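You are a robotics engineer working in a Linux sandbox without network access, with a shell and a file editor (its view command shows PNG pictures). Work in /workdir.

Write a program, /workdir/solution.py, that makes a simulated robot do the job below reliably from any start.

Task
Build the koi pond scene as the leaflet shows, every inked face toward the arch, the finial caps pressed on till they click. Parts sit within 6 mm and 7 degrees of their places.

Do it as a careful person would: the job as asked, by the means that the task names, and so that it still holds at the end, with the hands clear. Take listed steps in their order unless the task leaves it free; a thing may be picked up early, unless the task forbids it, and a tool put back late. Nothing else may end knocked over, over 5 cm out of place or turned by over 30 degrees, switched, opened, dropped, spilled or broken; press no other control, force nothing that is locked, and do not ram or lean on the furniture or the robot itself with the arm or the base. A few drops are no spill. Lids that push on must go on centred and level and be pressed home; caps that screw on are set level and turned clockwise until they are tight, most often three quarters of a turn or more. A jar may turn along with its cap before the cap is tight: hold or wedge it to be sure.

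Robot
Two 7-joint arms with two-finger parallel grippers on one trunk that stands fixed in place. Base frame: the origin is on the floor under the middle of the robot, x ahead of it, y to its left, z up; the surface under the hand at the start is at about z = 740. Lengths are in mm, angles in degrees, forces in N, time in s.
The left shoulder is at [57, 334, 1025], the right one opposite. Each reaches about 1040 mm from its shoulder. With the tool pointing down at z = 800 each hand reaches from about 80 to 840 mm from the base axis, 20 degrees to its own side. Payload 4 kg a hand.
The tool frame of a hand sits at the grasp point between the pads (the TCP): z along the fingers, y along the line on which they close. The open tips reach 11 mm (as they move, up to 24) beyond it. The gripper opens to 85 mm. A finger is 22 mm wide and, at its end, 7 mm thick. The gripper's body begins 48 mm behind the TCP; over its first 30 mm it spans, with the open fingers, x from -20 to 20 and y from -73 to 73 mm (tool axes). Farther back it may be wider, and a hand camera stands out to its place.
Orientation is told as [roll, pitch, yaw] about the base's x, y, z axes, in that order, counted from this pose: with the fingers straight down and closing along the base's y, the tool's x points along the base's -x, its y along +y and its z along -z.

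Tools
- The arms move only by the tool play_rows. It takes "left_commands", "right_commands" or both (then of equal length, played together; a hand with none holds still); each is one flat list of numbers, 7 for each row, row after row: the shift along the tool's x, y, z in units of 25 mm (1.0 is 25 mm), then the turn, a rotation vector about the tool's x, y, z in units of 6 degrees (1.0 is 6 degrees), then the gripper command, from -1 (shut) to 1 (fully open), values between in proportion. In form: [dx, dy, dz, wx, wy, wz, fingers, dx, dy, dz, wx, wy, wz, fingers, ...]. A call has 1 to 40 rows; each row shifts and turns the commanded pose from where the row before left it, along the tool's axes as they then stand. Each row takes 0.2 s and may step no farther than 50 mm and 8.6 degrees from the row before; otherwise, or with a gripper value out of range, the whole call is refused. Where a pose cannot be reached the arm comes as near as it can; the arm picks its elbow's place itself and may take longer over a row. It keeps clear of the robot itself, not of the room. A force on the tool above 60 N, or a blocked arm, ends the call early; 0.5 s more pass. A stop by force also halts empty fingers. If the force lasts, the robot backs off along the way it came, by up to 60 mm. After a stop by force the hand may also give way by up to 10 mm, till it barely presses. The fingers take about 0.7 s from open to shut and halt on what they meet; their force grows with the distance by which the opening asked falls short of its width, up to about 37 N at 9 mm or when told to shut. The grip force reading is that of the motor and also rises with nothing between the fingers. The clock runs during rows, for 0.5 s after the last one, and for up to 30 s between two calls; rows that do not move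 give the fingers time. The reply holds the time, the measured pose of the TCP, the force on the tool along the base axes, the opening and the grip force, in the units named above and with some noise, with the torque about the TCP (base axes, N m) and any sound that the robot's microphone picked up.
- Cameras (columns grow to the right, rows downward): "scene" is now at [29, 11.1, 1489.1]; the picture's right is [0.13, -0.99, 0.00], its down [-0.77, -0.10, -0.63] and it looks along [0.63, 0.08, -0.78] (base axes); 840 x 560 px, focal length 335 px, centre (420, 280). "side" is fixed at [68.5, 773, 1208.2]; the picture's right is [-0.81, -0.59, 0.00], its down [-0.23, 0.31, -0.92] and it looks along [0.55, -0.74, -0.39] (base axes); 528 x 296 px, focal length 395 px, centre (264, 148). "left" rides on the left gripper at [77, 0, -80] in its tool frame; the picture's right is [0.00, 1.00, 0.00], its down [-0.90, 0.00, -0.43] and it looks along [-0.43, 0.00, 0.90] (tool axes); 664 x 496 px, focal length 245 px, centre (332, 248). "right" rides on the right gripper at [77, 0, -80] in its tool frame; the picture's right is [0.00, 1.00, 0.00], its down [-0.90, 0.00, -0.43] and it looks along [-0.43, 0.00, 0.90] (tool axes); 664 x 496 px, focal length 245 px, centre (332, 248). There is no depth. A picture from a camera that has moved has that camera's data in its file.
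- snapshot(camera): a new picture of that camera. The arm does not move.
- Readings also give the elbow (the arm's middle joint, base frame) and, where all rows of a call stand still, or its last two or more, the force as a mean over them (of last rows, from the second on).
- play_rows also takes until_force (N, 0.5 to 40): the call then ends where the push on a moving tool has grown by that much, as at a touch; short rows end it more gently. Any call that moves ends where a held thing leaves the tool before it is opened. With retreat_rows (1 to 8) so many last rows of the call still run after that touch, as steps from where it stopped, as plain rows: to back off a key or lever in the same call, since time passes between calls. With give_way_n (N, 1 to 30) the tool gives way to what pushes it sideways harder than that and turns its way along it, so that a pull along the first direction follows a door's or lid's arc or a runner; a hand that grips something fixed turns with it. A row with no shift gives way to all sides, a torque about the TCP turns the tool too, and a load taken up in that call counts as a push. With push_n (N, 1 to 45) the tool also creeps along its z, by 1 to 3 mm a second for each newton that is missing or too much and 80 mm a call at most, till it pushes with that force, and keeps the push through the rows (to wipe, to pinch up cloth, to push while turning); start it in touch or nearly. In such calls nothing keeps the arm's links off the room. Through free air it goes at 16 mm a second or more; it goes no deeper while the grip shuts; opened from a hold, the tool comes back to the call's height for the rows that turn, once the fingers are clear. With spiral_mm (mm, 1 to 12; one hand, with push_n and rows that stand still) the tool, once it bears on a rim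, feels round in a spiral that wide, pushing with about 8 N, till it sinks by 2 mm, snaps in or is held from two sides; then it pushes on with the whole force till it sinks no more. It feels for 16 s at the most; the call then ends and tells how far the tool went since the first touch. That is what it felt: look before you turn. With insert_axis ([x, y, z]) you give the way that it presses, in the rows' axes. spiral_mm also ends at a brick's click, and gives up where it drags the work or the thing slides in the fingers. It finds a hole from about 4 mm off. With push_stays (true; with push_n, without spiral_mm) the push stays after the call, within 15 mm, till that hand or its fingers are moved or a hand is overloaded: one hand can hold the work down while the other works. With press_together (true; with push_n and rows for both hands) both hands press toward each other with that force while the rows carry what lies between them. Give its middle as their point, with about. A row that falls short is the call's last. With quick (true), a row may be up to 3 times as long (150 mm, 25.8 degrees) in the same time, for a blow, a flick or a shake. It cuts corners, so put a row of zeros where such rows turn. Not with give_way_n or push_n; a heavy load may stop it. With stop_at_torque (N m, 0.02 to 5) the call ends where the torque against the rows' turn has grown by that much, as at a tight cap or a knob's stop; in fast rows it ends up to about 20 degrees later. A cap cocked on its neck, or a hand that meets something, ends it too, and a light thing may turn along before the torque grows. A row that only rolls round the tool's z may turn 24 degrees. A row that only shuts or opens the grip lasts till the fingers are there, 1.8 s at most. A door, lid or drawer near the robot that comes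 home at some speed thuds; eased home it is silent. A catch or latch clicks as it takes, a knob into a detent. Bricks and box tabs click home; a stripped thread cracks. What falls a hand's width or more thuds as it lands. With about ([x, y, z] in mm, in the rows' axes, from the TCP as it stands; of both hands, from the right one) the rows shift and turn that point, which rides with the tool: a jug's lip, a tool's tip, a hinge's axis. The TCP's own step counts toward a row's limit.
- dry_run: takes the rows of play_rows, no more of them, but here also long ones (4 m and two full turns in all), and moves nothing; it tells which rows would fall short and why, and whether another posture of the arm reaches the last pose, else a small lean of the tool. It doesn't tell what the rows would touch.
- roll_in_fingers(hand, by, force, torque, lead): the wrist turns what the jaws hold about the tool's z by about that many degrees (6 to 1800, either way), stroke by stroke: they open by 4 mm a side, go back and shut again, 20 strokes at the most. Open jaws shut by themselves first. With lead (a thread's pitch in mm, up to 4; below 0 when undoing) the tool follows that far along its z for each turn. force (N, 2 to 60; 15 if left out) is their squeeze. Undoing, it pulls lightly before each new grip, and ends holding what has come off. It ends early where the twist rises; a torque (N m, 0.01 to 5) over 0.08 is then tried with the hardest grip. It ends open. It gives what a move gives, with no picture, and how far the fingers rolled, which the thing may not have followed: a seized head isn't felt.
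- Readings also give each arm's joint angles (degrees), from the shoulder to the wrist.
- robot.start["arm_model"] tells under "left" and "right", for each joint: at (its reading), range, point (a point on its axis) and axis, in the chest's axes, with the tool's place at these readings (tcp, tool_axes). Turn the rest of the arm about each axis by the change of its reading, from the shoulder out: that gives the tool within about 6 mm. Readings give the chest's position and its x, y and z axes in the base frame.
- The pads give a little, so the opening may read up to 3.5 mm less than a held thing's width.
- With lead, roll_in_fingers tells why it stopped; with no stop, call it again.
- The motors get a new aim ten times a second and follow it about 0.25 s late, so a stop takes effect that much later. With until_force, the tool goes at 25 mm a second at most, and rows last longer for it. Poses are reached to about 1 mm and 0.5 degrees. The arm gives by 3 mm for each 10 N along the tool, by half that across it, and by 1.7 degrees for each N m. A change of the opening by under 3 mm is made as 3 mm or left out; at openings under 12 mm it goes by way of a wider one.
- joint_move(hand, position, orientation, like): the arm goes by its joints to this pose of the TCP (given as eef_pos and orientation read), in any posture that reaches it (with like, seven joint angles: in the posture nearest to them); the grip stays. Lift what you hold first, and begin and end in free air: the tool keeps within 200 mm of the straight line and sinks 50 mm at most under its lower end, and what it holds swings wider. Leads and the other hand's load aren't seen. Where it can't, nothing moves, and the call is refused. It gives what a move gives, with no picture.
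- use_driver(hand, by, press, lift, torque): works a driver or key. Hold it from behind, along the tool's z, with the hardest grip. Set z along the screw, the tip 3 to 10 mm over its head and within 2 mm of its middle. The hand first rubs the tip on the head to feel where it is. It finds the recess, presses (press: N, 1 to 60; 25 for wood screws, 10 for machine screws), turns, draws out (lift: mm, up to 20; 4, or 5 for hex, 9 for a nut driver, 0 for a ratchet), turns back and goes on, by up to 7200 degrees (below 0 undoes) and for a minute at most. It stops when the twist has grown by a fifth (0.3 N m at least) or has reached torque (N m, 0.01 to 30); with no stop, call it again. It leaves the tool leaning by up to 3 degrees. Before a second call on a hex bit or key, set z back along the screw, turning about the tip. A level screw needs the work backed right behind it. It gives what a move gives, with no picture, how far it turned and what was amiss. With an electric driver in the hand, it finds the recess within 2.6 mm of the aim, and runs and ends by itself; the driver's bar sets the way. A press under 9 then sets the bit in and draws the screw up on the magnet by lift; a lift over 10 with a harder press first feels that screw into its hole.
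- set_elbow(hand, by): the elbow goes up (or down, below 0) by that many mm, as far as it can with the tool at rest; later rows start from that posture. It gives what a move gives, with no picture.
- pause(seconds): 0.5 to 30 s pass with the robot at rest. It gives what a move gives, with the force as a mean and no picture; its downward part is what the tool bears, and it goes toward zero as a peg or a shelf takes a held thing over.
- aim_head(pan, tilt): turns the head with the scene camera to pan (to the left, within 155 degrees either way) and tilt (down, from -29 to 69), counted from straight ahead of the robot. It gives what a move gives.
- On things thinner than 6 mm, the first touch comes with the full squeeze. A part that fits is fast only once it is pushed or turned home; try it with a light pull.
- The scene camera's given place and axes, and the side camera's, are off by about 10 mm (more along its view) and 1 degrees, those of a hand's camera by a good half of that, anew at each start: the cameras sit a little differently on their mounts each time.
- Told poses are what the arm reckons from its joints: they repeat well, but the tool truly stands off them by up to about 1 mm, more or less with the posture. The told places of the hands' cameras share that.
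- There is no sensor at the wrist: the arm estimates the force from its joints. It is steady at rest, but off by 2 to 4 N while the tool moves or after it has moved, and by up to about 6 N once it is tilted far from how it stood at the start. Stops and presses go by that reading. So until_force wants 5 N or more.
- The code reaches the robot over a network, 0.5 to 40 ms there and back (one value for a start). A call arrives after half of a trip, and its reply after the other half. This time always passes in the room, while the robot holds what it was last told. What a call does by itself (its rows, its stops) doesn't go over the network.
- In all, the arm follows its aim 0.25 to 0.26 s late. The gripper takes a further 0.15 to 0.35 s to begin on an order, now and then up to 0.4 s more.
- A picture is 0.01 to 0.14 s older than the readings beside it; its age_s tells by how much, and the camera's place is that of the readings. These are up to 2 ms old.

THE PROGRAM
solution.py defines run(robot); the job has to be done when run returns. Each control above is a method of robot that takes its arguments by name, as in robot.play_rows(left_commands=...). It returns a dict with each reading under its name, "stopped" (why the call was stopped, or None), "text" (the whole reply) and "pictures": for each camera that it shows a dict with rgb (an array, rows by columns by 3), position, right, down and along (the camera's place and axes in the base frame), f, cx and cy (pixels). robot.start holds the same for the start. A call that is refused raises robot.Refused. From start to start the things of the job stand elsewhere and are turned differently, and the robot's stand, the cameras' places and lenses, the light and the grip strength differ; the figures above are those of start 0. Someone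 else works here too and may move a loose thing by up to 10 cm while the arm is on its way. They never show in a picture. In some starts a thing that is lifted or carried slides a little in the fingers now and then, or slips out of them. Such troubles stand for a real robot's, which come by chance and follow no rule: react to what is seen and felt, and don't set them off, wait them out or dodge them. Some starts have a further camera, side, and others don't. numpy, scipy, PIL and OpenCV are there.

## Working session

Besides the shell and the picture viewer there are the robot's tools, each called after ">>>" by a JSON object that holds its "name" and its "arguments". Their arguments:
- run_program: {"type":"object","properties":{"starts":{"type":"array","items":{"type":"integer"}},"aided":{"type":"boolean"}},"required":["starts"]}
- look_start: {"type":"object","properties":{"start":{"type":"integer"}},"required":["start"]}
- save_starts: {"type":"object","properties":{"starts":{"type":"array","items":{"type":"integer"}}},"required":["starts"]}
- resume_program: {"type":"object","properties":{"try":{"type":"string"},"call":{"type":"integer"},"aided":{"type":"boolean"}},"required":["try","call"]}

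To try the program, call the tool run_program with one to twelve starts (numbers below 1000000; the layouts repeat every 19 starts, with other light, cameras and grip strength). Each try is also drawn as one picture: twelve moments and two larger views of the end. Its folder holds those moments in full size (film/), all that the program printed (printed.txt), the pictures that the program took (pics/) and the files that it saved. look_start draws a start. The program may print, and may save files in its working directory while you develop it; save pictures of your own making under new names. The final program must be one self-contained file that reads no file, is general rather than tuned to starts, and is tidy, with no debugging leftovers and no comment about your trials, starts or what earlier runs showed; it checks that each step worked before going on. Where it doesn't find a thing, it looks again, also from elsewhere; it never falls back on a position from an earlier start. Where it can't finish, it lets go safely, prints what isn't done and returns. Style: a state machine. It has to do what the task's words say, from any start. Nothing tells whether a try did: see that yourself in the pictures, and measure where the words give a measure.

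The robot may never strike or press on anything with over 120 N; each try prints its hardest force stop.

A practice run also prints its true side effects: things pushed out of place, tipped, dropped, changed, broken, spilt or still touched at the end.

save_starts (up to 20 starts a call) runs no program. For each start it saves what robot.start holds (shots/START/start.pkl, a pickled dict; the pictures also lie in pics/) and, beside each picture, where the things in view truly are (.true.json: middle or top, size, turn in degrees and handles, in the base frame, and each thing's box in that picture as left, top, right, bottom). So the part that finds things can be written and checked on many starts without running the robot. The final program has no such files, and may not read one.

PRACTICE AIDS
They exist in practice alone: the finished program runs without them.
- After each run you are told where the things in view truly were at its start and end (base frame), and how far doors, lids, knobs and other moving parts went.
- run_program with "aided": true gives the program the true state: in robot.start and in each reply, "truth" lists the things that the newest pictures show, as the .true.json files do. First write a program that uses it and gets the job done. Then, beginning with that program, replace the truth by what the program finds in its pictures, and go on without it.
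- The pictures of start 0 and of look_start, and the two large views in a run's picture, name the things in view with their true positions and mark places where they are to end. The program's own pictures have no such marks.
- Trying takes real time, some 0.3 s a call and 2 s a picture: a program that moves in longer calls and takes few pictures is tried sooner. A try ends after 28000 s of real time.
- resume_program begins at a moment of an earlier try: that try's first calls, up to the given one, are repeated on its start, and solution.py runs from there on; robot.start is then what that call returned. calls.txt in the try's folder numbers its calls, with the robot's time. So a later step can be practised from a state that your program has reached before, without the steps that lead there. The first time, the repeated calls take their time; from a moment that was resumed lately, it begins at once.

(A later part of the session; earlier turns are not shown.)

```bash
cd /workdir; cat src/a_geo.py src/b_vis.py
```

```text
"""Builds the koi pond scene with two arms.

Lengths are in mm, angles in degrees. Poses are 4x4 matrices in the robot's base frame.
One hand carries a part while the camera of the other hand measures how it hangs over its place.
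"""
import itertools
from types import SimpleNamespace

import cv2
import numpy as np
from scipy.spatial import cKDTree
from scipy.spatial.transform import Rotation

inv = np.linalg.inv
norm = np.linalg.norm


# ---------------------------------------------------------------- geometry

def turn(v):
    """Rotation matrix (or matrices) of a rotation vector."""
    return Rotation.from_rotvec(np.array(v, float), degrees=True).as_matrix()


def turn_of(R):
    """Rotation vector of a rotation matrix or a pose."""
    return Rotation.from_matrix(R[:3, :3]).as_rotvec(degrees=True)


def frame(p=(0, 0, 0), R=np.eye(3)):
    T = np.eye(4)
    T[:3, :3], T[:3, 3] = R, p
    return T


def twist(v):
    """Pose (or poses) of a shift v[:3] and a rotation vector v[3:]."""
    v = np.asarray(v, float)
    T = np.zeros(v.shape[:-1] + (4, 4))
    T[..., :3, :3], T[..., :3, 3], T[..., 3, 3] = turn(v[..., 3:]), v[..., :3], 1
    return T


def shift(x=0.0, y=0.0, z=0.0):
    return frame((x, y, z))


def spin(x=0.0, y=0.0, z=0.0):
    return frame(R=turn((x, y, z)))


def put(T, X):
    """Points X as seen from outside the frame (or frames) T."""
    return np.asarray(X, float) @ np.swapaxes(T[..., :3, :3], -1, -2) + (T[..., None, :3, 3] if T.ndim > 2 else T[:3, 3])


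def unit(v):
    return v / np.maximum(norm(v, axis=-1, keepdims=True), 1e-9)


def span(low, high, step):
    return np.linspace(low, high, int(round((high - low) / step)) + 1)


def mesh(*axes):
    """All combinations of the values on the axes, one to a row."""
    return np.stack(np.meshgrid(*[np.atleast_1d(a).astype(float) for a in axes], indexing='ij'), -1).reshape(-1, len(axes))


def between(A, B, t):
    """The pose that share of the way from A to B."""
    return frame(A[:3, 3] + t * (B[:3, 3] - A[:3, 3]), A[:3, :3] @ turn(t * turn_of(inv(A) @ B)))


def apart(A, B):
    """The distance and the angle between two poses."""
    return norm(A[:3, 3] - B[:3, 3]), norm(turn_of(inv(A) @ B))


def box_cloud(box, step):
    """Points on a box, which is given by its low and its high corner."""
    X = mesh(*[span(low, high, min(step, high - low)) for low, high in zip(*box)])
    return X[((X == box[0]) | (X == box[1])).any(1)]


def boxes_hide(boxes, eye, X):
    """Which of the points lie behind any of the boxes."""
    d = np.where(np.abs(X - eye) < 1e-6, 1e-6, X - eye)
    a, b = (boxes[:, :1] - eye) / d, (boxes[:, 1:] - eye) / d
    near, far = np.minimum(a, b).max(2), np.maximum(a, b).min(2)
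    return ((near < far) & (near > 0) & (near < 1)).any(0)


DOWN = frame(R=np.diag([-1.0, 1.0, -1.0]))    # the tool with its fingers straight down


class Trouble(Exception):
    """A step did not work."""


# ---------------------------------------------------------------- pictures

class View:
    """A picture with its camera's pose."""

    def __init__(self, picture):
        u, _, vt = np.linalg.svd(np.array([picture['right'], picture['down'], picture['along']], float).T)
        self.told = self.pose = frame(picture['position'], u @ vt)
        self.rgb = np.asarray(picture['rgb'], np.float32)
        self.f, self.centre = picture['f'], np.array([picture['cx'], picture['cy']]) - 0.5
        self.white = np.full(3, 155.0)        # the mat's colour
        self.hands = []                       # the hands' inverse poses and boxes when it was taken

    @property
    def eye(self):
        return self.pose[:3, 3]

    def project(self, X, pose=None):
        q = put(inv(self.pose if pose is None else pose), X)
        return self.centre + self.f * q[..., :2] / np.maximum(q[..., 2:], 1.0)

    def inside(self, pixels, margin=3):
        return ((pixels > margin) & (pixels < np.array(self.rgb.shape[1::-1]) - 1 - margin)).all(-1)

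    def pick(self, pixels, image=None, method=cv2.INTER_LINEAR):
        """The image's values at a two-dimensional array of pixels."""
        return cv2.remap(self.rgb if image is None else image, np.clip(pixels, -9, 9999).astype(np.float32), None, method)

    def colours(self, X):
        """The colours at a two-dimensional array of points, where the mat's is (100, 100, 100)."""
        return self.pick(self.project(X)) * np.float32(100 / self.white)

    def edges(self, X, along, outward, reach, channel=None):
        """Looks for an edge up to `reach` pixels to either side of each point.

        `channel` weighs the colours so that they rise outward; without it any change of colour counts.
        Gives the pixels, the outward directions in the picture, the edges' offsets and their strengths.
        """
        pixels = self.project(X)
        t = unit(self.project(X + 0.1 * along) - pixels)
        n = t[:, ::-1] * (1, -1)
        n *= np.where(((self.project(X + 0.1 * outward) - pixels) * n).sum(1) < 0, -1, 1)[:, None]
        steps = span(-reach - 0.75, reach + 0.75, 0.25)
        line = pixels[:, None] + steps[None, :, None] * n[:, None]
        profile = np.mean([self.pick(line + k * t[:, None], method=cv2.INTER_CUBIC) for k in (-0.6, 0, 0.6)], 0)
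        slope = profile[:, 4:] - profile[:, :-4]
        slope = norm(slope, axis=2) if channel is None else (slope * channel[:, None]).sum(2)
        peaks = (slope[:, 1:-1] >= slope[:, :-2]) & (slope[:, 1:-1] >= slope[:, 2:])
        i = np.argmax(np.where(peaks, slope[:, 1:-1], 0) * np.exp(-0.5 * (steps[3:-3] / reach) ** 2), 1)
        k = np.arange(len(i))
        before, top, after = slope[k, i], slope[k, i + 1], slope[k, i + 2]
        offset = steps[i + 3] + 0.125 * np.clip((before - after) / np.minimum(before - 2 * top + after, -1e-6), -1, 1)
        return pixels, n, offset, top * peaks[k, i] * self.inside(pixels, reach + 2)


def robust_fit(residuals, start, information, mean, rounds=4):
    """Least squares with a Gaussian prior that sets outliers aside; gives the answer and its information."""
    x = np.array(start, float)
    r = residuals(x)
    J = np.stack([(residuals(x + 0.01 * e) - r) / 0.01 for e in np.eye(len(x))], 1)
    for k in range(rounds + 1):
        weight = 1 / (1 + (r / (1.0 if k > 1 else 3.0)) ** 2)
        H = information + J.T @ (J * weight[:, None])
        x -= np.linalg.solve(H, J.T @ (weight * r) + information @ (x - mean))
        r = residuals(x)
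    return x, H


# ---------------------------------------------------------------- the base and the calibration

PITCH = 19.0                                  # between the rows of slots; row 0 is at the back
BASE_SIZE = np.array([188.0, 230.0, 20.0])
SOCKETS = [(-76.0, 99.0), (-76.0, -99.0)]
HOLES = ([((4 - row) * PITCH, 0.0, 3.7, 121.2) for row in range(0, 9, 2)]
         + [((4 - row) * PITCH, s * y, 3.7, 17.2) for row, y in ((1, 60), (3, 32), (5, 50), (7, 26)) for s in (1, -1)]
         + [(x, y, 14.8, 14.8) for x, y in SOCKETS])


def hole_edges():
    """Points on the rims of the base's holes, in facing pairs, with their outward directions and their holes."""
    rows = []
    for k, (x, y, dx, dy) in enumerate(HOLES):
        for t in span(-0.5, 0.5, 1 / max(4, dy // 9))[1:-1]:
            rows += [(x + s * dx / 2, y + t * dy, 0, s, 0, 0, k) for s in (1, -1)]
        for t in (-0.25, 0, 0.25) if dx > 10 else (0, 0):
            rows += [(x + t * dx, y + s * dy / 2, 0, 0, s, 0, k) for s in (1, -1)]
    rows = np.array(rows, float)
    return rows[:, :3], rows[:, 3:6], rows[:, 6].astype(int)


def border_edges():
    """Points on the border of the base's top, with their outward directions."""
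    N = np.repeat([[1.0, 0, 0], [-1, 0, 0], [0, 1, 0], [0, -1, 0]], 14, 0)
    t = np.tile(span(-0.92, 0.92, 1.84 / 13), 4)[:, None]
    return (N + t * np.cross(N, (0, 0, 1))) * BASE_SIZE / 2, N


def find_base(view, top):
    """The base's rough pose from its pattern of slots, or None; `top` is about the height of its top."""
    best, scale = (0.55, None), 2.0
    filled = cv2.morphologyEx(view.rgb, cv2.MORPH_CLOSE, np.ones((9, 9), np.uint8))
    wood = (filled[..., 0] > 1.3 * filled[..., 2] + 10) & (filled[..., 1] > 0.55 * filled[..., 0])
    slots = np.clip(np.log((filled[..., 0] + 10) / (view.rgb[..., 0] + 10)) - 0.1, 0, 0.5) * wood
    pattern = np.zeros((1200, 1200), np.float32)
    for x, y, dx, dy in HOLES:
        cv2.rectangle(pattern, np.int32(4 * np.array([y - dy / 2, x - dx / 2]) + 600), np.int32(4 * np.array([y + dy / 2, x + dx / 2]) + 599), 1.0, -1)
    pattern = cv2.GaussianBlur(cv2.resize(pattern, (150, 150), interpolation=cv2.INTER_AREA), (0, 0), 0.8)
    xs, ys = span(200, 1000, scale), span(-500, 500, scale)
    for z in top + span(-30, 30, 10):
        floor = cv2.GaussianBlur(view.pick(view.project(mesh(xs, ys, z)).reshape(len(xs), len(ys), 2), slots), (0, 0), 0.6)
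        floor += 0.03 * (np.indices(floor.shape).sum(0) % 2).astype(np.float32)   # so that bare ground scores low
        for yaw in span(-24, 24, 2):
            turned = cv2.warpAffine(pattern, cv2.getRotationMatrix2D((74.5, 74.5), -yaw, 1), (150, 150))[22:128, 15:135]
            _, score, _, (j, i) = cv2.minMaxLoc(cv2.matchTemplate(floor, turned, cv2.TM_CCOEFF_NORMED))
            if score > best[0]:
                best = score, np.array([xs[i] + 52.5 * scale, ys[j] + 59.5 * scale, z, yaw])
    return best[1]


class Tracker:
    """A Kalman filter for the base's place and for what is amiss in the told poses.

    For each arm it holds the camera's error on its mount, the offsets of the seven joints, and
    a small remainder that lasts only while the arm stays near its posture.
    """
    MOUNT, JOINTS, REMAINDER = np.arange(6), np.arange(6, 13), np.arange(13, 19)
    BASE = np.arange(38, 42)
    SPREAD = np.array([4.0] * 3 + [0.6] * 3 + [0.12] * 7 + [0.25] * 3 + [0.04] * 3)

    def __init__(self):
        self.x = np.zeros(42)
        self.P = np.diag(np.r_[self.SPREAD, self.SPREAD, np.ones(4)] ** 2)
        self.postures = {}
        self.placed = False
        self.filled = set()                   # holes that hold a part
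        self.hidden = lambda view, X: np.zeros(len(X), bool)
        self.whites = {}                      # the mat's colour in each camera
        self.support = self.expected = 0      # how many edges agreed in the last picture, and how many should have

    @staticmethod
    def base_at(v):
        return shift(*v[:3]) @ spin(z=v[3])

    @property
    def base(self):
        return self.base_at(self.x[self.BASE])

    @property
    def agrees(self):
        """Whether the last picture showed the base where it is thought to be."""
        return self.support >= max(20, 0.5 * self.expected)

    def place_base(self, v):
        self.x[self.BASE], self.placed = v, True
        self.P[self.BASE, :] = self.P[:, self.BASE] = 0
        self.loosen(8.0, 2.0)
        self.P[40, 40] = 10.0 ** 2

    def loosen(self, distance, angle):
        """The base may have slid."""
        self.P[self.BASE, self.BASE] += np.array([distance, distance, 0, angle]) ** 2

    def follow(self, arm):
        """Lets the remainder fade as the arm changes its posture; gives the arm's place in the state."""
        first, q = 19 * (arm.side < 0), arm.read('joint angles')
        keep = np.exp(-(norm(q - self.postures.setdefault(arm.name, q)) / 40) ** 2)
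        if keep < 0.9:
            i = first + self.REMAINDER
            self.x[i] *= keep
            self.P[i, :] *= keep
            self.P[:, i] *= keep
            self.P[i, i] += (1 - keep ** 2) * self.SPREAD[self.REMAINDER] ** 2
            self.postures[arm.name] = q
        return first

    def error_of(self, v, joints, tcp):
        points, axes = joints
        offsets, remainder = v[self.JOINTS], v[self.REMAINDER]
        d = np.radians(offsets) @ np.cross(axes, tcp - points) + remainder[:3]
        return frame(tcp + d, turn(offsets @ axes + remainder[3:])) @ frame(-tcp)

    def arm_error(self, arm):
        first = self.follow(arm)
        return self.error_of(self.x[first:first + 19], arm.joints(), arm.read('eef_pos'))

    def measure(self, view, base, reach):
        """The base's edges in a picture: points in the base's frame, their pixels and their directions there,
        and how many points should have been in sight."""
        X, N, hole = hole_edges()
        border, out = border_edges()
        facing = ((put(inv(base), view.eye) - border) * out).sum(1) > 0
        border[facing, 2] = -BASE_SIZE[2]
        channel = np.vstack([np.tile([0.7, 0.3, 0], (len(X), 1)), np.tile([-1.0, 0, 1], (len(border), 1))])
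        m, X, N = len(X), np.vstack([X, border]), np.vstack([N, out]) @ base[:3, :3].T
        pixels, n, offset, strength = view.edges(put(base, X), np.cross(N, (0, 0, 1)), N, reach, channel)
        beside = view.pick((pixels + (offset + np.r_[np.full(m, 2.0), np.full(len(X) - m, -2.5)])[:, None] * n)[None])[0]
        in_sight = view.inside(pixels, reach + 2) & ~self.hidden(view, put(base, X))
        in_sight[:m] &= ~np.isin(hole, list(self.filled))
        good = in_sight & (strength > 0.09 * beside[:, 0] + 2) & (beside[:, 0] > 1.15 * beside[:, 2] + 5)
        good[:m] = np.repeat(good[:m].reshape(-1, 2).all(1), 2)
        offset[:m] -= np.repeat(offset[:m].reshape(-1, 2).mean(1), 2)
        offset[m:] += np.where(facing, 0.7, 0.15)     # shade makes the border seem to lie farther in
        return X[good], (pixels + offset[:, None] * n)[good], n[good], in_sight.sum()

    def update(self, arm, view):
        """Fits the base in a picture and sets the picture's true pose."""
        first = self.follow(arm)
        joints, tcp = arm.joints(), arm.read('eef_pos')
        marks = mesh((-60, 60), (-60, 60), 0)

        def camera(x):
            v = x[first:first + 19]
            return self.error_of(v, joints, tcp) @ view.told @ twist(v[self.MOUNT])

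        def corners(x):
            return view.project(put(self.base_at(x[self.BASE]), marks), camera(x)).ravel()

        view.pose, view.white = camera(self.x), self.whites.get(arm.name, view.white)
        self.support = self.expected = 0
        if not self.placed:
            return
        x, information = self.x, inv(self.P)
        J = np.stack([(corners(x + 0.01 * e) - corners(x)) / 0.01 for e in np.eye(42)], 1)
        doubt = np.sqrt(np.diag(J @ self.P @ J.T).max())
        rough = find_base(view, x[40]) if doubt > 3 and not self.filled else None
        if rough is not None:
            seen = view.project(put(self.base_at(rough), marks)).ravel()
            x, _ = robust_fit(lambda x: (corners(x) - seen) / 3, x, information, self.x)
        for reach in [r for r in (6, 4) if r < 3 * doubt] + [3, 2, 1.5]:
            view.pose = camera(x)
            X, pixels, n, self.expected = self.measure(view, self.base_at(x[self.BASE]), reach)
            if len(X) < 12:
                break

            def residuals(x):
                return ((view.project(put(self.base_at(x[self.BASE]), X), camera(x)) - pixels) * n).sum(1) / (0.2 * reach)
            x, H = robust_fit(residuals, x, information, self.x)
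        else:
            self.support = int((np.abs(residuals(x)) < 1.5).sum())
        if self.agrees:
            self.x, self.P = x, inv(H)
        view.pose = camera(self.x)
        if self.agrees and self.support > 150 and arm.name not in self.whites:
            border, out = border_edges()
            mat = view.pick(view.project(put(self.base, border + 12 * out - (0, 0, BASE_SIZE[2])))[None])[0]
            view.white = self.whites[arm.name] = np.median(mat[mat[:, 2] >= np.median(mat[:, 2])], 0)
```

```bash
cd /workdir; cat src/c_arm.py src/d_parts.py
```

```text
# ---------------------------------------------------------------- arms

TIP = 24.0                                    # from the grasp point to the shut fingertips
OPEN = 85.0
WRIST = 309.0                                 # from the grasp point back to the wrist's centre
REACH = (270.0, 734.0)                        # usable distances from the shoulder to the wrist's centre
CAMERA = frame((77, 0, -80), turn((0, -25.3, 0)) @ turn((0, 0, 90)))   # a hand camera in the tool frame
EASY = np.array([-5.0, 35, -40, 80, 25, 70, 120])                      # joint angles with the elbow up and out


def tip_at(opening):
    return TIP - 13 * (opening / OPEN) ** 2


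def hand_boxes(opening):
    """Boxes that hold the hand, as their low and high corners in the tool frame."""
    h, tip = opening / 2, tip_at(opening)
    boxes = [((-20, -40, -80), (20, 40, -48)), ((-38, -45, -120), (38, 45, -80)), ((38, -47, -122), (100, 47, -78)),
             ((-47, -47, -165), (80, 47, -120)), ((-50, -50, -360), (50, 50, -165))]
    for x, inner, outer, back, front in ((11, h, h + 7.5, tip - 38, tip), (7.5, h, h + 13, tip - 38, tip - 4),
                                         (15, h, h + 28, tip - 44, tip - 38), (20, 0.7 * h, h + 36, tip - 54, tip - 44),
                                         (20, 0.5 * h, h + 41, tip - 65, tip - 54), (20, 0.3 * h, h + 48, tip - 77, tip - 65),
                                         (20, 0, 62 + 0.26 * h, -80, tip - 77)):
        outer = min(outer, 73)
        boxes += [((-x, inner, back), (x, outer, front)), ((-x, -outer, back), (x, -inner, front))]
    return np.array(boxes, float)


def looking(point, distance, elevation, azimuth):
    """The tool pose at which the hand camera faces a point; at azimuth 0 it looks along x."""
    level = frame(R=np.array([[0, 0, 1], [1, 0, 0], [0, 1, 0]], float))
    return frame(point) @ spin(z=azimuth) @ spin(y=elevation) @ shift(-distance) @ level @ inv(CAMERA)


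class Arm:
    """One arm: its readings, its calibrated pose and its moves."""

    def __init__(self, rig, name):
        self.rig, self.name = rig, name
        self.side = 1 if name == 'left' else -1
        self.model = {key: np.array(rig.robot.start['arm_model'][name][key], float)
                      for key in ('at', 'range', 'point', 'axis', 'tcp', 'tool_axes')}
        self.chest = frame(rig.state['chest position'], np.array(rig.state['chest axes'], float).T)
        self.aim = self.told
        self.width = self.opening             # the opening that is asked for

    def read(self, key):
        return np.array(self.rig.state[f'{self.name}_{key}'], float)

    @property
    def opening(self):
        return float(self.read('opening'))

    @property
    def told(self):
        R = Rotation.from_euler('xyz', self.read('orientation'), degrees=True).as_matrix()
        return frame(self.read('eef_pos'), R) @ DOWN

    @property
    def error(self):
        """What turns a told pose into the true one, in the present posture."""
        return self.rig.tracker.arm_error(self)

    @property
    def pose(self):
        return self.error @ self.told

    def chain(self, q):
        """The tool's pose at these joint angles, a point on each joint's axis, and the axes."""
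        T, points, axes = self.chest, [], []
        turns = turn(unit(self.model['axis']) * (q - self.model['at'])[:, None])
        for point, axis, R in zip(self.model['point'], unit(self.model['axis']), turns):
            points.append(put(T, point))
            axes.append(T[:3, :3] @ axis)
            T = T @ frame(point - R @ point, R)
        return T @ frame(self.model['tcp'], self.model['tool_axes'].T), np.array(points), np.array(axes)

    def joints(self):
        return self.chain(self.read('joint angles'))[1:]

    def posture(self, T, q):
        """Joint angles near q that reach a pose, and how many degrees they keep from their limits; -1 if there are none."""
        low, high = self.model['range'].T
        for k in range(40):
            tool, points, axes = self.chain(q)
            miss = np.r_[T[:3, 3] - tool[:3, 3], 5 * turn_of(T @ inv(tool))]
            if k > 8 and norm(miss) < 1:
                return q, np.minimum(q - low, high - q).min()
            J = np.vstack([np.radians(np.cross(axes, tool[:3, 3] - points)).T, 5 * axes.T])
            undo = J.T @ inv(J @ J.T + 0.02 * np.eye(6))
            ease = np.clip(low + 30 - q, 0, None) - np.clip(q - high + 30, 0, None) + (EASY - q) * np.eye(7)[2] * 0.3
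            step = undo @ miss + (ease - undo @ J @ ease) * (k < 20)
            q = np.clip(q + step / max(1, np.abs(step).max() / 25), low, high)
        return q, -1.0

    def best_posture(self, T):
        """The posture with the elbow up that reaches a pose most easily."""
        seeds = [np.r_[EASY[:4], wrist] for wrist in ((25, 70, 120), (25, 70, 0), (25, 70, -120), (-60, -50, 120), (-60, -50, -60))]
        return max((self.posture(T, q) for q in seeds), key=lambda found: min(found[1], 25) - 0.03 * norm((found[0] - EASY)[:6]))

    def slack(self, T):
        """How far the wrist stays inside its reach at this tool pose."""
        distance = norm(put(T, (0, 0, -WRIST)) - put(self.chest, (57, 334 * self.side, 0)))
        return min(distance - REACH[0], REACH[1] - distance)

    def rows(self, start, targets, step, angle):
        """Rows that lead the tool along straight lines through told poses."""
        rows = []
        for target in targets:
            d, w = target[:3, 3] - start[:3, 3], turn_of(inv(start) @ target)
            n = int(max(1, np.ceil(norm(d) / step), np.ceil(norm(w) / angle)))
            for i in range(n):
                R = start[:3, :3] @ turn(w * i / n)
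                rows.append([*(R.T @ d / n / 25), *(w / n / 6), np.clip(2 * self.width / OPEN - 1, -1, 1)])
            start = target
        return rows

    def commands(self, rows):
        return {f'{self.name}_commands': [float(v) for row in rows for v in row]}

    def play(self, rows, **options):
        """Plays rows; False if the robot stopped them."""
        for i in range(0, len(rows), 40):
            if self.rig.call('play_rows', **self.commands(rows[i:i + 40]), **options)['stopped']:
                self.aim = self.told
                return False
        return True

    def go(self, target, step=40.0, angle=8.0, **options):
        """Moves straight to a true pose; False if the robot stopped on the way or fell short."""
        target = inv(self.error) @ target
        rows, self.aim = self.rows(self.aim, [target], step, angle), target
        done = self.play(rows, **options)
        distance, angle = apart(self.aim, self.told)
        if distance > 5 or angle > 2.5:
            self.aim = self.told
            return False
        return done

    def steer(self, target, **options):
        """Like go, but makes up for how far the arm now stands off its aim."""
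        self.aim = self.told
        return self.go(target, **options)

    def swing(self, target, like):
        """Goes to a pose by the joints, into a posture like the given one."""
        angles = Rotation.from_matrix((target @ DOWN)[:3, :3]).as_euler('xyz', degrees=True)
        try:
            stopped = self.rig.call('joint_move', hand=self.name, position=target[:3, 3].tolist(),
                                    orientation=angles.tolist(), like=[float(v) for v in like])['stopped']
        except self.rig.robot.Refused:
            return False
        self.aim = self.told
        return not stopped

    def can_go(self, targets):
        if min(self.slack(T) for T in targets) < -2:
            return False
        try:
            return 'fall short' not in self.rig.robot.dry_run(**self.commands(self.rows(self.aim, targets, 1000, 45)))['text']
        except self.rig.robot.Refused:
            return False

    def grip(self, width):
        self.width = width
        self.play(self.rows(self.aim, [self.aim] * 2, 1, 1))

    def look(self):
        """A picture from this hand, which also refines the calibration and the base's place."""
        self.rig.call('pause', seconds=0.5)
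        view = View(self.rig.robot.snapshot(camera=self.name)['pictures'][self.name])
        view.hands = [(inv(arm.pose), hand_boxes(arm.opening)) for arm in self.rig.arms]
        self.rig.tracker.update(self, view)
        return view


class Rig:
    """The robot with its latest readings."""

    def __init__(self, robot):
        self.robot, self.state = robot, robot.start
        self.left, self.right = self.arms = Arm(self, 'left'), Arm(self, 'right')
        self.tracker = Tracker()
        self.clicks = 0

    def call(self, tool, **arguments):
        self.state = getattr(self.robot, tool)(**arguments)
        self.clicks += any(sound in self.state['text'] for sound in ('click', 'snap'))
        return self.state

    def other(self, arm):
        return self.right if arm is self.left else self.left


# ---------------------------------------------------------------- finding a part in a picture

INK = dict(beige=(88, 78, 62), sun=(80, 30, 22), blue=(20, 36, 55), teal=(15, 49, 47), green=(36, 58, 41),
           reed=(28, 46, 22), grey=(37, 36, 32), stalk=(68, 73, 69), white=(85, 80, 75), orange=(86, 42, 16),
           yellow=(88, 68, 17), red=(63, 18, 16), pink=(74, 43, 54), lacquer=(74, 24, 20), peg=(64, 48, 31),
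           gold=(74, 56, 14))                 # where the mat is (100, 100, 100)


def likeness(colours, inks):
    """How well colours agree with inks, from 0 to 1; they may be paler, lighter or darker."""
    a, b = colours + 2, np.asarray(inks, np.float32) + 2
    total, usual = a.sum(-1, keepdims=True), b.sum(-1, keepdims=True)
    tint, wanted = a / total - 1 / 3, b / usual - 1 / 3
    depth = norm(wanted, axis=-1)
    share = np.clip((tint * wanted).sum(-1) / depth ** 2, 0.6, 1.25)
    miss = ((tint - share[..., None] * wanted) ** 2).sum(-1) / (0.025 + 0.1 * depth) ** 2
    return np.exp(-0.5 * (miss + (np.log(total / usual)[..., 0] / 0.6) ** 2))


def trace(line, step):
    """Evenly spaced points along a line, with their directions."""
    d = np.diff(line, axis=0)
    ends = np.cumsum(norm(d, axis=1))
    n = max(1, round(ends[-1] / step))
    s = (np.arange(n) + 0.5) * ends[-1] / n
    i = np.searchsorted(ends, s)
    return line[i + 1] - unit(d[i]) * (ends[i] - s)[:, None], unit(d[i])


class Model:
    """A part's looks. A subclass gives `contour(eye)`, `hides(eye, X)`, a `cloud` of points and its main `ink`."""

    def outline(self, view, pose, hidden):
        """The contour's points in sight: outer and inner points, directions, one-pixel steps outward, inks."""
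        eye = put(inv(pose), view.eye)
        X, inner, along, out, inks = self.contour(eye)
        across = unit(np.cross(X - eye, along))
        across *= (np.sign((across * out).sum(1)) * norm(X - eye, axis=1) / view.f)[:, None]
        seen = view.inside(view.project(put(pose, X))) & ~hidden(view, put(pose, X))
        return [a[seen] for a in (X, inner, along, across, inks)]

    def scores(self, view, poses, hidden, gap=1.5, most=400):
        """For each of some like poses, the share of the contour with the right colour within and another without."""
        outline = self.outline(view, poses[len(poses) // 2], hidden)
        X, inner, _, across, inks = (a[::len(a) // most + 1] for a in outline)
        if len(X) < 10:
            return np.zeros(len(poses))
        result = []
        for some in np.array_split(poses, len(poses) // 4000 + 1):
            a, b = (view.colours(put(some, P)) for P in (inner - gap * across, X + gap * across))
            contrast = np.minimum(np.abs(a - b).sum(2) / (0.25 * a.sum(2) + 7), 1)
            result.append((likeness(a, inks) * contrast).mean(1))
        return np.concatenate(result)

    def refine(self, views, pose, free, hidden):
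        """Fits the contour to the edges in the pictures; `free` tells how far it may move along each axis of a twist."""
        start, v = pose, np.zeros(6)
        for reach in (2.5, 1.5, 1.5):
            found = []
            for view in views:
                X, inner, along, across, _ = self.outline(view, pose, hidden)
                if len(X):
                    R = pose[:3, :3].T
                    pixels, n, offset, strength = view.edges(put(pose, X), along @ R, across @ R, reach)
                    rim = np.abs(((X - inner) * across).sum(1)) / (across ** 2).sum(1)
                    found.append((view, X, pixels + offset[:, None] * n, n, np.clip(strength / 20, 0, 1) / (0.2 * reach + 0.5 * rim)))
            if not found:
                break

            def residuals(v):
                T = start @ twist(v * free)
                return np.concatenate([((view.project(put(T, X)) - pixels) * n).sum(1) * weight for view, X, pixels, n, weight in found])
            v, _ = robust_fit(residuals, v, np.eye(6), 0)
            pose = start @ twist(v * free)
        return pose

    def match(self, views, batches, free, hidden):
        """The best pose out of batches of like poses, refined in all the pictures, and its score in the first."""
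        view, leaders = views[0], []
        for poses in batches:
            scores = self.scores(view, poses, hidden, gap=2.2, most=70)
            leaders += [(scores[i] - 0.04 * k, poses[i]) for k, i in enumerate(np.argsort(-scores)[:4])]
        leaders.sort(key=lambda leader: -leader[0])
        fitted = [self.refine(views, pose, free, hidden) for _, pose in leaders[:4]]
        return max(((pose, self.scores(view, pose[None], hidden)[0]) for pose in fitted), key=lambda found: found[1])


class Flat(Model):
    """A board, 3 mm thick, whose inked face looks along -x.

    Its outline and the marks on its face are anticlockwise lines of (y, z), each with the ink that lies within.
    """
    HALF = 1.5

    def __init__(self, ink, outline, marks=()):
        self.ink = INK[ink]
        lines = [(name, np.c_[np.zeros(len(line)), line], k < len(outline)) for k, (name, line) in enumerate(outline + list(marks))]
        polygon = np.vstack([line for _, line, rim in lines if rim])
        self.low, self.high = polygon.min(0) - (self.HALF, 0, 0), polygon.max(0) + (self.HALF, 0, 0)
        step = 3.0 if np.ptp(polygon[:, 1]) > 100 else 2.0
        traced = [(*trace(line, step), INK[name], rim) for name, line, rim in lines if name]
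        self.points, self.along = (np.vstack([t[k] for t in traced]) for k in (0, 1))
        self.inks, self.rim = (np.array([t[k] for t in traced for _ in t[0]]) for k in (2, 3))
        self.out = np.cross(self.along, (1, 0, 0))
        self.face = cv2.fillPoly(np.zeros((400, 400), np.uint8), [np.int32(polygon[:, 1:].round() + 200)], 1)
        self.shadow = cv2.dilate(self.face, np.ones((5, 5), np.uint8))
        grid = mesh(0, span(-90, 90, 5), span(-15, 130, 5))
        face = np.vstack([grid[self.within(self.face, grid)], trace(polygon, 4.0)[0]])
        self.cloud = np.vstack([face - (self.HALF, 0, 0), face + (self.HALF, 0, 0)])

    @staticmethod
    def within(mask, X):
        i = np.clip(np.round(X[:, 1:]) + 200, 0, 399).astype(int)
        return mask[i[:, 1], i[:, 0]] > 0

    def hides(self, eye, X):
        behind = (X[:, 0] * eye[0] < 0) & (np.abs(X[:, 0]) > self.HALF + 1)
        t = eye[0] / np.where(behind, eye[0] - X[:, 0], 1)
        return behind & self.within(self.shadow, eye + t[:, None] * (X - eye))

    def contour(self, eye):
        front = np.array([np.sign(eye[0]) * self.HALF, 0, 0])
        side_shows = self.rim & (((eye - self.points) * self.out).sum(1) > 0)
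        return self.points + np.outer(np.where(side_shows, -1, 1), front), self.points + front, self.along, self.out, self.inks


class Solid(Model):
    """A part made of convex bodies, each given by its ink and its corners."""

    def __init__(self, *bodies):
        self.bodies = [(INK[ink], np.array(corners, float)) for ink, corners in bodies]
        self.ink = self.bodies[0][0]
        self.boxes = np.array([(corners.min(0), corners.max(0)) for _, corners in self.bodies])
        self.cloud = np.vstack([box_cloud(box, 5.0) if len(corners) == 8 else corners for box, (_, corners) in zip(self.boxes, self.bodies)])
        self.low, self.high = self.cloud.min(0), self.cloud.max(0)

    def hides(self, eye, X):
        return boxes_hide(self.boxes + [[-1], [1]], eye, X)

    def contour(self, eye):
        axes = np.linalg.svd([(self.low + self.high) / 2 - eye])[2]

        def flat(X):
            q = (X - eye) @ axes.T
            return np.float32(1000 * q[:, 1:] / q[:, :1])
        hulls = [corners[cv2.convexHull(flat(corners), returnPoints=False)[:, 0]] for _, corners in self.bodies]
        pieces = []
        for (ink, corners), hull in zip(self.bodies, hulls):
            X, along = trace(np.vstack([hull, hull[:1]]), np.clip(norm(self.high - self.low) / 50, 1, 4))
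            free = np.ones(len(X), bool)
            for other in (flat(other) for other in hulls if other is not hull):
                free &= [cv2.pointPolygonTest(other, (float(u), float(v)), True) < -4 for u, v in flat(X)]
            out, inner = X - hull.mean(0), X
            if len(corners) == 8:             # a box's face mirrors the room where it is seen at a slant
                arm = (X - corners.mean(0)) * (np.abs(along) < 0.5)
                facing = unit(eye - X) * np.sign(arm)
                inner = X - 2 * arm * (facing < 0) * (facing.max(1, keepdims=True) < 0.42)
            pieces.append([a[free] for a in (X, inner, along, out, np.tile(ink, (len(X), 1)))])
        return [np.vstack(a) for a in zip(*pieces)]


# ---------------------------------------------------------------- the kit
# A standing part's frame has its origin in the middle of the tab, level with the top of the board
# that it stands in; x points away from its inked face, y to the left and z up.

TAB = 13.5                                    # how deep the parts stand in their holes
RACK = 3.0                                    # how much lower the racks' tops are than the base's
POST_TOP, PEG_TOP = 115.0, 140.0
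BEAM_SIZE = np.array([22.0, 244.0, 16.0])
CAP_RADIUS = 9.7


def mirrored(points):
    return [(-y, z) for y, z in points[::-1]]


def oval(y, z, a, b, start, end):
    return [(y + a * np.cos(t), z + b * np.sin(t)) for t in np.radians(span(start, end, 15))]


def rings(*levels):
    return [(x, y, z) for radius, z in levels for x, y in oval(0, 0, radius, radius, 0, 345)]


def foot(width, tab):
    """A lower edge, from left to right in y, with its tab."""
    side = [(tab / 2 - 1, -TAB), (tab / 2, 3 - TAB), (tab / 2, 0), (width / 2, 0)]
    return mirrored(side) + side


def sky():
    return Flat('beige', [('beige', foot(172, 120) + oval(0, 100, 86, 25.5, 0, 180) + [(-86, 0)])],
                [('sun', oval(-18.5, 93.5, 19, 19, 30, 360))])


def wave(ink, height, scallops):
    crest = [(86 - 172 * t / scallops, height - 10 * abs(np.sin(np.pi * t))) for t in span(0, scallops, 0.125)]
    return Flat(ink, [(ink, crest[-1:] + foot(172, 120) + crest[:1]), (None, crest)], [(ink, [(y, z - 2.8) for y, z in crest])])


def pebbles():
    ys = span(-80.5, 80.5, 2.3)[::-1]
    tops = [12 + (13 if k % 2 else 10.5) * np.sqrt(np.clip(1 - ((ys - 22 * (k - 3)) / 14.5) ** 2, 0, 1)) for k in range(7)]
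    return Flat('grey', [('grey', foot(159, 120) + list(zip(ys, np.max(tops, 0))) + [(-79.5, 0)])])


def koi(ink, fins, rise, facing):
    body = [(5, 42.9), (14, 44.1), (22, 46.6), (27, 50.1), (28.3, 54.3), (27.4, 58.2), (23, 61.6), (17.4, 63.3), (10.8, 63.7), (4, 63.2)]
    lines = [(ink, body), (fins, [(4, 63.2), (-7.2, 64.6), (-7.9, 55.4)]), (ink, [(-7.9, 55.4), (-17.9, 43.2)]),
             (fins, [(-17.9, 43.2), (-29.2, 42.9), (-23.4, 37.4), (-20.9, 27.1), (-16.7, 37.1)]),
             (ink, [(-16.7, 37.1), (-11.4, 40.1), (-5, 41.9)])]
    lines = [(name, [(y, z + rise) for y, z in line]) for name, line in lines]
    lines += [('stalk', [(-5, 41.9 + rise), (-5, 9.5), (-10, 0)]), (ink, foot(20, 16)), ('stalk', [(10, 0), (5, 9.5), (5, 42.9 + rise)])]
    spots = [(fins, oval(y, z + rise, 3.7, 3.7, 0, 360)) for y, z in ((9.7, 58), (-3.8, 53.5))]
    if facing < 0:
        lines, spots = ([(name, mirrored(line)) for name, line in some[::-1]] for some in (lines, spots))
    return Flat(ink, lines, spots)


def lily():
    petals = [(4, 21), (10.3, 20), (17.3, 23.2), (22, 30.8), (13.4, 31.7), (13.7, 40.8), (5.3, 37.2), (0, 45.8)]
    stem = [(10, 0), (4, 8), (4, 21)]
    return Flat('pink', [('pink', foot(20, 16)), ('reed', stem), ('pink', petals + mirrored(petals[:-1])), ('reed', mirrored(stem))])


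def reed():
    blades = [(15.3, 59), (17.6, 86), (5.3, 49), (4.7, 67), (0, 108.5), (-4.9, 67), (-5.9, 58), (-17.4, 94), (-15.7, 63.5), (-11, 0)]
    return Flat('reed', [('reed', foot(22, 16) + blades)])


def post(bottom):
    peg = rings(*[(3.75, z) for z in span(POST_TOP, PEG_TOP - 2, 7)], (2.4, PEG_TOP))
    return Solid(('lacquer', mesh((-7, 7), (-7, 7), (bottom, POST_TOP))), ('peg', peg))


def beam():
    return Solid(('lacquer', mesh((-0.5, 0.5), (-0.5, 0.5), (0, 1)) * BEAM_SIZE))


def cap():
    return Solid(('gold', rings((CAP_RADIUS, 0), (CAP_RADIUS, 7), (CAP_RADIUS, 14), (4, 20))), ('gold', rings((4, 20), (0.7, 26))))


class Part:
    """A part of the kit and its seat in the base's frame.

    A subclass tells how thick it is between the fingers, how deep it goes in, how it may be held, which
    turns about z leave it the same, from where it is watched and along which axes it may slide in the grip.
    """
    turns = (0,)
    rests = ()                                # how it lies on the ground
    flip = None                               # turns it end for end, if that is easily overlooked
    shown = None                              # its looks while it is not held, if they differ

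    def __init__(self, name, model, seat, hole=None):
        self.name, self.model, self.seat, self.hole = name, model, seat, hole
        self.shown = self.shown or model
        self.seen = None                      # where it was last seen
        self.fell = None                      # where it slipped out of the fingers
        self.seated = False


def pinch(y, z, lean, side):
    """The tool's pose with its fingertips at (0, y, z), closing along x and leaning toward one side."""
    return shift(0, y, z) @ spin(x=-side * lean) @ spin(z=90 * side) @ DOWN @ shift(z=-TIP)


class Cutout(Part):
    """A flat part that waits in a rack on one side of the base."""
    width, spare, depth, spots = 3.0, 17, TAB, [(225, 30, 0)]
    play = np.array([0, 3, 3, 3, 0, 0])

    def __init__(self, name, model, hole, side, hold, leans):
        """It is held at the point `hold` of its face; the tool's lean lies between two, the first of them the better."""
        super().__init__(name, model, shift(*HOLES[hole][:2]), hole)
        self.side, self.hold, self.leans = side, hold, np.linspace(*leans, abs(leans[1] - leans[0]) // 4 + 1)

    def grasps(self, arm):
        return [pinch(*self.hold, lean, arm.side) for lean in self.leans if arm.side == self.side]


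class Post(Cutout):
    width, spots = 14.0, [(230, 30, 0)]
    play = np.array([0.2, 3, 3, 3, 0, 0])
    shown = post(0)


class Beam(Part):
    width, spare, depth, spots = BEAM_SIZE[0], 14, PEG_TOP - POST_TOP, [(260, 15, -35), (260, 15, 35)]
    play = np.array([1, 3, 3, 2, 0, 0.4])
    rests = (np.eye(4),)

    def grasps(self, arm):
        return [pinch(0, 2.5 + 11 * np.sin(np.radians(lean)), lean, arm.side) for lean in (10, 20, 0)]


class Cap(Part):
    width, spare, depth, spots = 2 * CAP_RADIUS, 8, PEG_TOP - POST_TOP - BEAM_SIZE[2], []
    play = np.array([0.5, 0.5, 3, 0, 0, 0])
    turns = range(-105, 106, 15)
    flip = shift(z=15) @ spin(x=180)
    rests = (shift(z=CAP_RADIUS) @ spin(y=90) @ shift(z=-9),)

    def grasps(self, arm):
        """Across the cap, leaning toward its point, which faces the hand's camera."""
        along = frame(R=np.array([[0, 0, 1], [0, -1, 0], [1, 0, 0]], float))
        return [shift(CAP_RADIUS - 1.5 - 11 * np.sin(np.radians(lean)), 0, 2 + 11 * np.cos(np.radians(lean))) @ spin(y=lean) @ along @ shift(z=-TIP)
                for lean in (20, 28, 12, 4)]


def kit():
    """The parts in the leaflet's order."""
    reeds, lilies, posts, caps = reed(), lily(), post(-TAB), cap()
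    return [Cutout('left reed', reeds, 5, -1, (0, 58), (25, 57)),
            Cutout('right reed', reeds, 6, -1, (0, 62), (4, 32)),
            Cutout('sky', sky(), 0, 1, (8, 98), (20, 44)),
            Cutout('blue wave', wave('blue', 70, 4), 1, 1, (75, 35), (60, 48)),
            Cutout('orange koi', koi('orange', 'white', 18, -1), 7, -1, (0, 66), (12, 48)),
            Cutout('white koi', koi('white', 'sun', 18, 1), 8, -1, (0, 66), (4, 36)),
            Cutout('teal wave', wave('teal', 52.5, 5), 2, 1, (70, 28), (54, 46)),
            Cutout('yellow koi', koi('yellow', 'white', 0, -1), 9, -1, (0, 48), (12, 48)),
            Cutout('red koi', koi('red', 'white', 0, 1), 10, -1, (0, 48), (4, 36)),
            Cutout('green wave', wave('green', 36.5, 6), 3, 1, (0, 21), (2, 14)),
            Cutout('left lily', lilies, 11, -1, (0, 27), (8, 40)),
            Cutout('right lily', lilies, 12, -1, (0, 27), (4, 36)),
            Cutout('pebbles', pebbles(), 4, 1, (62, 9), (24, 40)),
            Post('left post', posts, 13, -1, (0, 80), (12, 48)),
            Post('right post', posts, 14, -1, (0, 80), (4, 28)),
            Beam('beam', beam(), shift(SOCKETS[0][0], 0, POST_TOP)),
            Cap('left cap', caps, shift(*SOCKETS[0], POST_TOP + BEAM_SIZE[2])),
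            Cap('right cap', caps, shift(*SOCKETS[1], POST_TOP + BEAM_SIZE[2]))]
```

```bash
cd /workdir; cat src/e_scene.py
```

```text
# ---------------------------------------------------------------- the scene

class Scene:
    """What is known of the things on the table."""

    def __init__(self, rig):
        self.rig, self.parts = rig, kit()
        self.racks = []                       # points on the racks' boards
        self.held = self.holder = self.grasp = None   # the grasp is the tool's pose in the held part's frame
        rig.tracker.hidden = self.sight()

    @property
    def base(self):
        return self.rig.tracker.base

    @property
    def top(self):
        return self.base[2, 3]

    @property
    def ground(self):
        return self.top - BASE_SIZE[2]

    def pose(self, part):
        if part is self.held:
            return self.holder.pose @ inv(self.grasp)
        return self.base @ part.seat if part.seated else part.seen

    def check_hold(self):
        if self.held is not None and self.holder.opening < max(self.held.width - 4, 1):
            part = self.held
            part.seen, part.fell = None, self.pose(part)[:3, 3]
            self.held = self.holder = None
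            raise Trouble(f'the {part.name} slipped out')

    def known(self, but=None):
        return [(part, self.pose(part)) for part in self.parts if part is not but and self.pose(part) is not None]

    def sight(self, of=None, floor=-np.inf):
        """A test for the points that lie below a floor or are hidden in a picture by anything but one part."""
        def hidden(view, X):
            result = X[:, 2] < floor - 0.5
            for undo, boxes in view.hands:
                result |= boxes_hide(boxes, put(undo, view.eye), put(undo, X))
            for part, pose in self.known(but=of):
                result |= part.model.hides(put(inv(pose), view.eye), put(inv(pose), X))
            return result
        return hidden

    def outline_rack(self, parts):
        feet = np.vstack([put(inv(self.base) @ part.seen, part.model.cloud[part.model.cloud[:, 2] < -1]) for part in parts])
        box = np.array([np.r_[feet.min(0)[:2] - 18.5, -BASE_SIZE[2]], np.r_[feet.max(0)[:2] + 18.5, -RACK]])
        self.racks.append(put(self.base, box_cloud(box, 6.0)))

    def obstacles(self, but=None):
        """Points on everything but the ground, the hands and the held part."""
        if not self.rig.tracker.placed:
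            return np.zeros((1, 3))
        board = box_cloud(np.array([(-0.5, -0.5, -1), (0.5, 0.5, 0)]) * BASE_SIZE, 6.0)
        leaflet = put(shift(130, 0, -BASE_SIZE[2]) @ spin(y=29), mesh(0, span(-240, 230, 12), span(0, 330, 12)))
        parts = [put(pose, part.model.cloud) for part, pose in self.known(but) if part is not self.held]
        return np.vstack([put(self.base, board), put(self.base, leaflet), *self.racks, *parts])


class Clearance:
    """Tells how far a hand, with its load, stays from the things about it."""
    AMPLE = 30.0

    def __init__(self, scene, arm, opening, but=None, other_hand=True):
        self.points = scene.obstacles(but)
        if other_hand:
            other = scene.rig.other(arm)
            hand = put(other.pose, np.vstack([box_cloud(box + [[-8], [8]], 15.0) for box in hand_boxes(other.opening)]))
            self.points = np.vstack([self.points, hand] + [hand - (0, 0, 30)] * (scene.holder is other))
        self.ground = scene.ground if scene.rig.tracker.placed else -np.inf
        self.boxes = hand_boxes(opening)
        self.corners = np.vstack([mesh(*box.T) for box in self.boxes])
        self.bounds = self.corners.min(0) - self.AMPLE, self.corners.max(0) + self.AMPLE
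        self.load = None
        if scene.held is not None and scene.holder is arm:
            cloud = scene.held.model.cloud
            self.load, self.tree = put(inv(scene.grasp), cloud[::len(cloud) // 400 + 1]), cKDTree(self.points)

    def __call__(self, T):
        X = put(inv(T), self.points)
        X = X[((X > self.bounds[0]) & (X < self.bounds[1])).all(1)]
        outside = np.maximum(self.boxes[:, :1] - X, X - self.boxes[:, 1:])
        gaps = norm(np.maximum(outside, 0), axis=2) + np.minimum(outside.max(2), 0)
        gap = min(gaps.min(initial=self.AMPLE), put(T, self.corners)[:, 2].min() - self.ground + 2.5)
        if self.load is not None:
            load = put(T, self.load)
            gap = min(gap, load[:, 2].min() - self.ground, self.tree.query(load, distance_upper_bound=self.AMPLE)[0].min())
        return gap


def along(path):
    """Closely spaced poses on straight lines through a path's poses."""
    for A, B in zip(path, path[1:]):
        distance, angle = apart(A, B)
        for t in np.linspace(0, 1, int(distance / 9 + angle / 4) + 2):
            yield between(A, B, t)


class Pilot:
    """Leads the hands round the things of the scene."""
    MARGIN = 14.0
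    VARIANTS = sorted(((norm(v / (45, 10, 17)), v) for v in mesh((-30, 0, 30, 60, 100), (-16, -8, 0, 8, 16, 25, 35), span(-60, 60, 15))),
                      key=lambda variant: variant[0])     # of a camera's distance, elevation and azimuth, with their costs

    def __init__(self, scene):
        self.scene = scene

    def routes(self, arm, goal, opening):
        """Ways that go up, across and down again, the best first."""
        start, gap = arm.pose, Clearance(self.scene, arm, opening)
        tight = [max(0, self.MARGIN - gap(T)) for T in (start, goal)]
        found, best = [], -np.inf
        for rise, corner in itertools.product((0, 15, 30, 50, 75, 105, 140, 180, 230), (None, 0, 1)):
            cost = 0.05 * rise + (corner is not None)
            if self.MARGIN - cost < best - 1.5:
                continue
            level = min(start[2, 3], goal[2, 3]) + rise
            across = [shift(z=max(0, level - T[2, 3])) @ T for T in (start, goal)]
            if corner is not None:
                legs = np.abs(goal[:2, 3] - start[:2, 3])
                if legs.min() < 10:
                    continue
                across.insert(1, between(*across, legs[corner] / legs.sum()))
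                across[1][corner, 3], across[1][1 - corner, 3] = goal[corner, 3], start[1 - corner, 3]
            checks = itertools.chain(((T, 0, 10) for T in along(across)), ((T, tight[0], 0) for T in along([start, across[0]])),
                                     ((T, tight[1], 0) for T in along([goal, across[-1]])))
            least = self.MARGIN
            for T, excuse, sag in checks:
                least = min(least, gap(T) + excuse, gap(shift(z=-sag) @ T) + 3 if sag else least)
                if least < 2.5 or least - cost < best - 1.5 or arm.slack(T) < min(0, arm.slack(start)) - 2:
                    break
            else:
                best = max(best, least - cost)
                path = [start, *across, goal]
                found.append((least - cost, [B for A, B in zip(path, path[1:]) if max(apart(A, B)) > 0.5]))
        return [path for _, path in sorted(found, key=lambda route: -route[0])]

    def route(self, arm, goal, opening, then=()):
        """The best way to a pose that the arm can follow from its present posture, with some further poses; or None."""
        return next((path for path in self.routes(arm, goal, opening)[:2] if arm.can_go([*path, goal, *then])), None)

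    def reach(self, arm, goals, opening, then=()):
        """Goes to the first of some poses to which there is a way; False if there is none."""
        for _ in range(3):
            path = next((path for path in (self.route(arm, T, opening, then) for T in goals) if path is not None), None)
            if path is None:
                break
            if self.scene.holder is not arm and opening < arm.width:
                arm.width = opening
            for T in path:
                step = np.clip(apart(arm.pose, T)[0] / 4, 8, 30 if self.scene.holder is arm else 45)
                arrived = arm.go(T, step=step)
                self.scene.check_hold()
                if not arrived:
                    break
            else:
                return True
        return False

    def lay_by(self, arm, orientation=spin(y=-10) @ DOWN):
        """A pose high on the arm's own side, with the tool turned as given."""
        x, y, z = self.scene.base[:3, 3] if self.scene.rig.tracker.placed else (600, 0, 770)
        T = frame((0, 0, z + 320), orientation[:3, :3])
        T[:2, 3] = (np.clip(x - 200, 330, 420), arm.side * max(380, arm.side * y + 300)) - put(T, (0, 0, -WRIST / 3))[:2]
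        return T

    def unwind(self, arm, goal):
        """Rises into free air and takes up a posture from which a pose is easy to reach."""
        like, ease = arm.best_posture(goal)
        home, now = self.lay_by(arm), arm.pose
        if now[2, 3] < home[2, 3] - 70:
            turns = [between(now, home, t) for t in (0, 0.3, 0.6, 1)]
            above = [frame((*now[:2, 3], home[2, 3] - 60), T[:3, :3]) for T in turns]
            if not self.reach(arm, [self.lay_by(arm, T) for T in turns] + above, arm.opening):
                return False
        done = ease > 2 and arm.swing(self.lay_by(arm, goal), arm.posture(self.lay_by(arm, goal), like)[0])
        self.scene.check_hold()
        return done

    def park(self, arm):
        """Takes a free hand out of the way; False if it is there already or cannot go."""
        home = self.lay_by(arm)
        if self.scene.holder is arm or apart(arm.pose, home)[0] < 40:
            return False
        return self.reach(arm, [home], arm.opening) or self.unwind(arm, home)

    def travel(self, arm, goals, opening=None, then=()):
        """Like reach, but if need be the other hand makes way and the arm changes its posture."""
        opening = arm.opening if opening is None else opening
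        steps = (lambda: True, lambda: self.park(self.scene.rig.other(arm)), lambda: self.unwind(arm, goals[0]))
        return bool(goals) and any(step() and self.reach(arm, goals, opening, then) for step in steps)

    def viewpoints(self, arm, point, spot, subject):
        """Free tool poses from which the camera faces a point and little of the subject is hidden, the best first."""
        gap, yaw = Clearance(self.scene, arm, OPEN), turn_of(self.scene.base)[2]
        other, hidden, found = self.scene.rig.other(arm), self.scene.sight(subject), []
        X = np.array([point]) if subject is None else put(self.scene.pose(subject), subject.shown.cloud[::7])
        for cost, variant in self.VARIANTS:
            T = looking(point, *(spot + variant + (0, 0, yaw)))
            if arm.slack(T) > 8 and gap(T) > 12:
                eye = SimpleNamespace(eye=put(T, CAMERA[:3, 3]), hands=[(inv(other.pose), hand_boxes(other.opening))])
                found.append((cost + 5 * hidden(eye, X).mean() * (subject is not None) - min(arm.slack(T), 40) / 60, T))
            if len(found) > 11:
                break
        return [T for _, T in sorted(found, key=lambda option: option[0])]

    def watch(self, arm, point, spot, subject=None):
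        """A picture of a point from about the given distance, elevation and azimuth; or None."""
        poses = self.viewpoints(arm, point, spot, subject)
        if not any(max(apart(arm.pose, T)) < 6 for T in poses[:2]) and not self.travel(arm, poses[:5]):
            return None
        if arm.width < OPEN - 3:
            arm.grip(OPEN)
        return arm.look()
```

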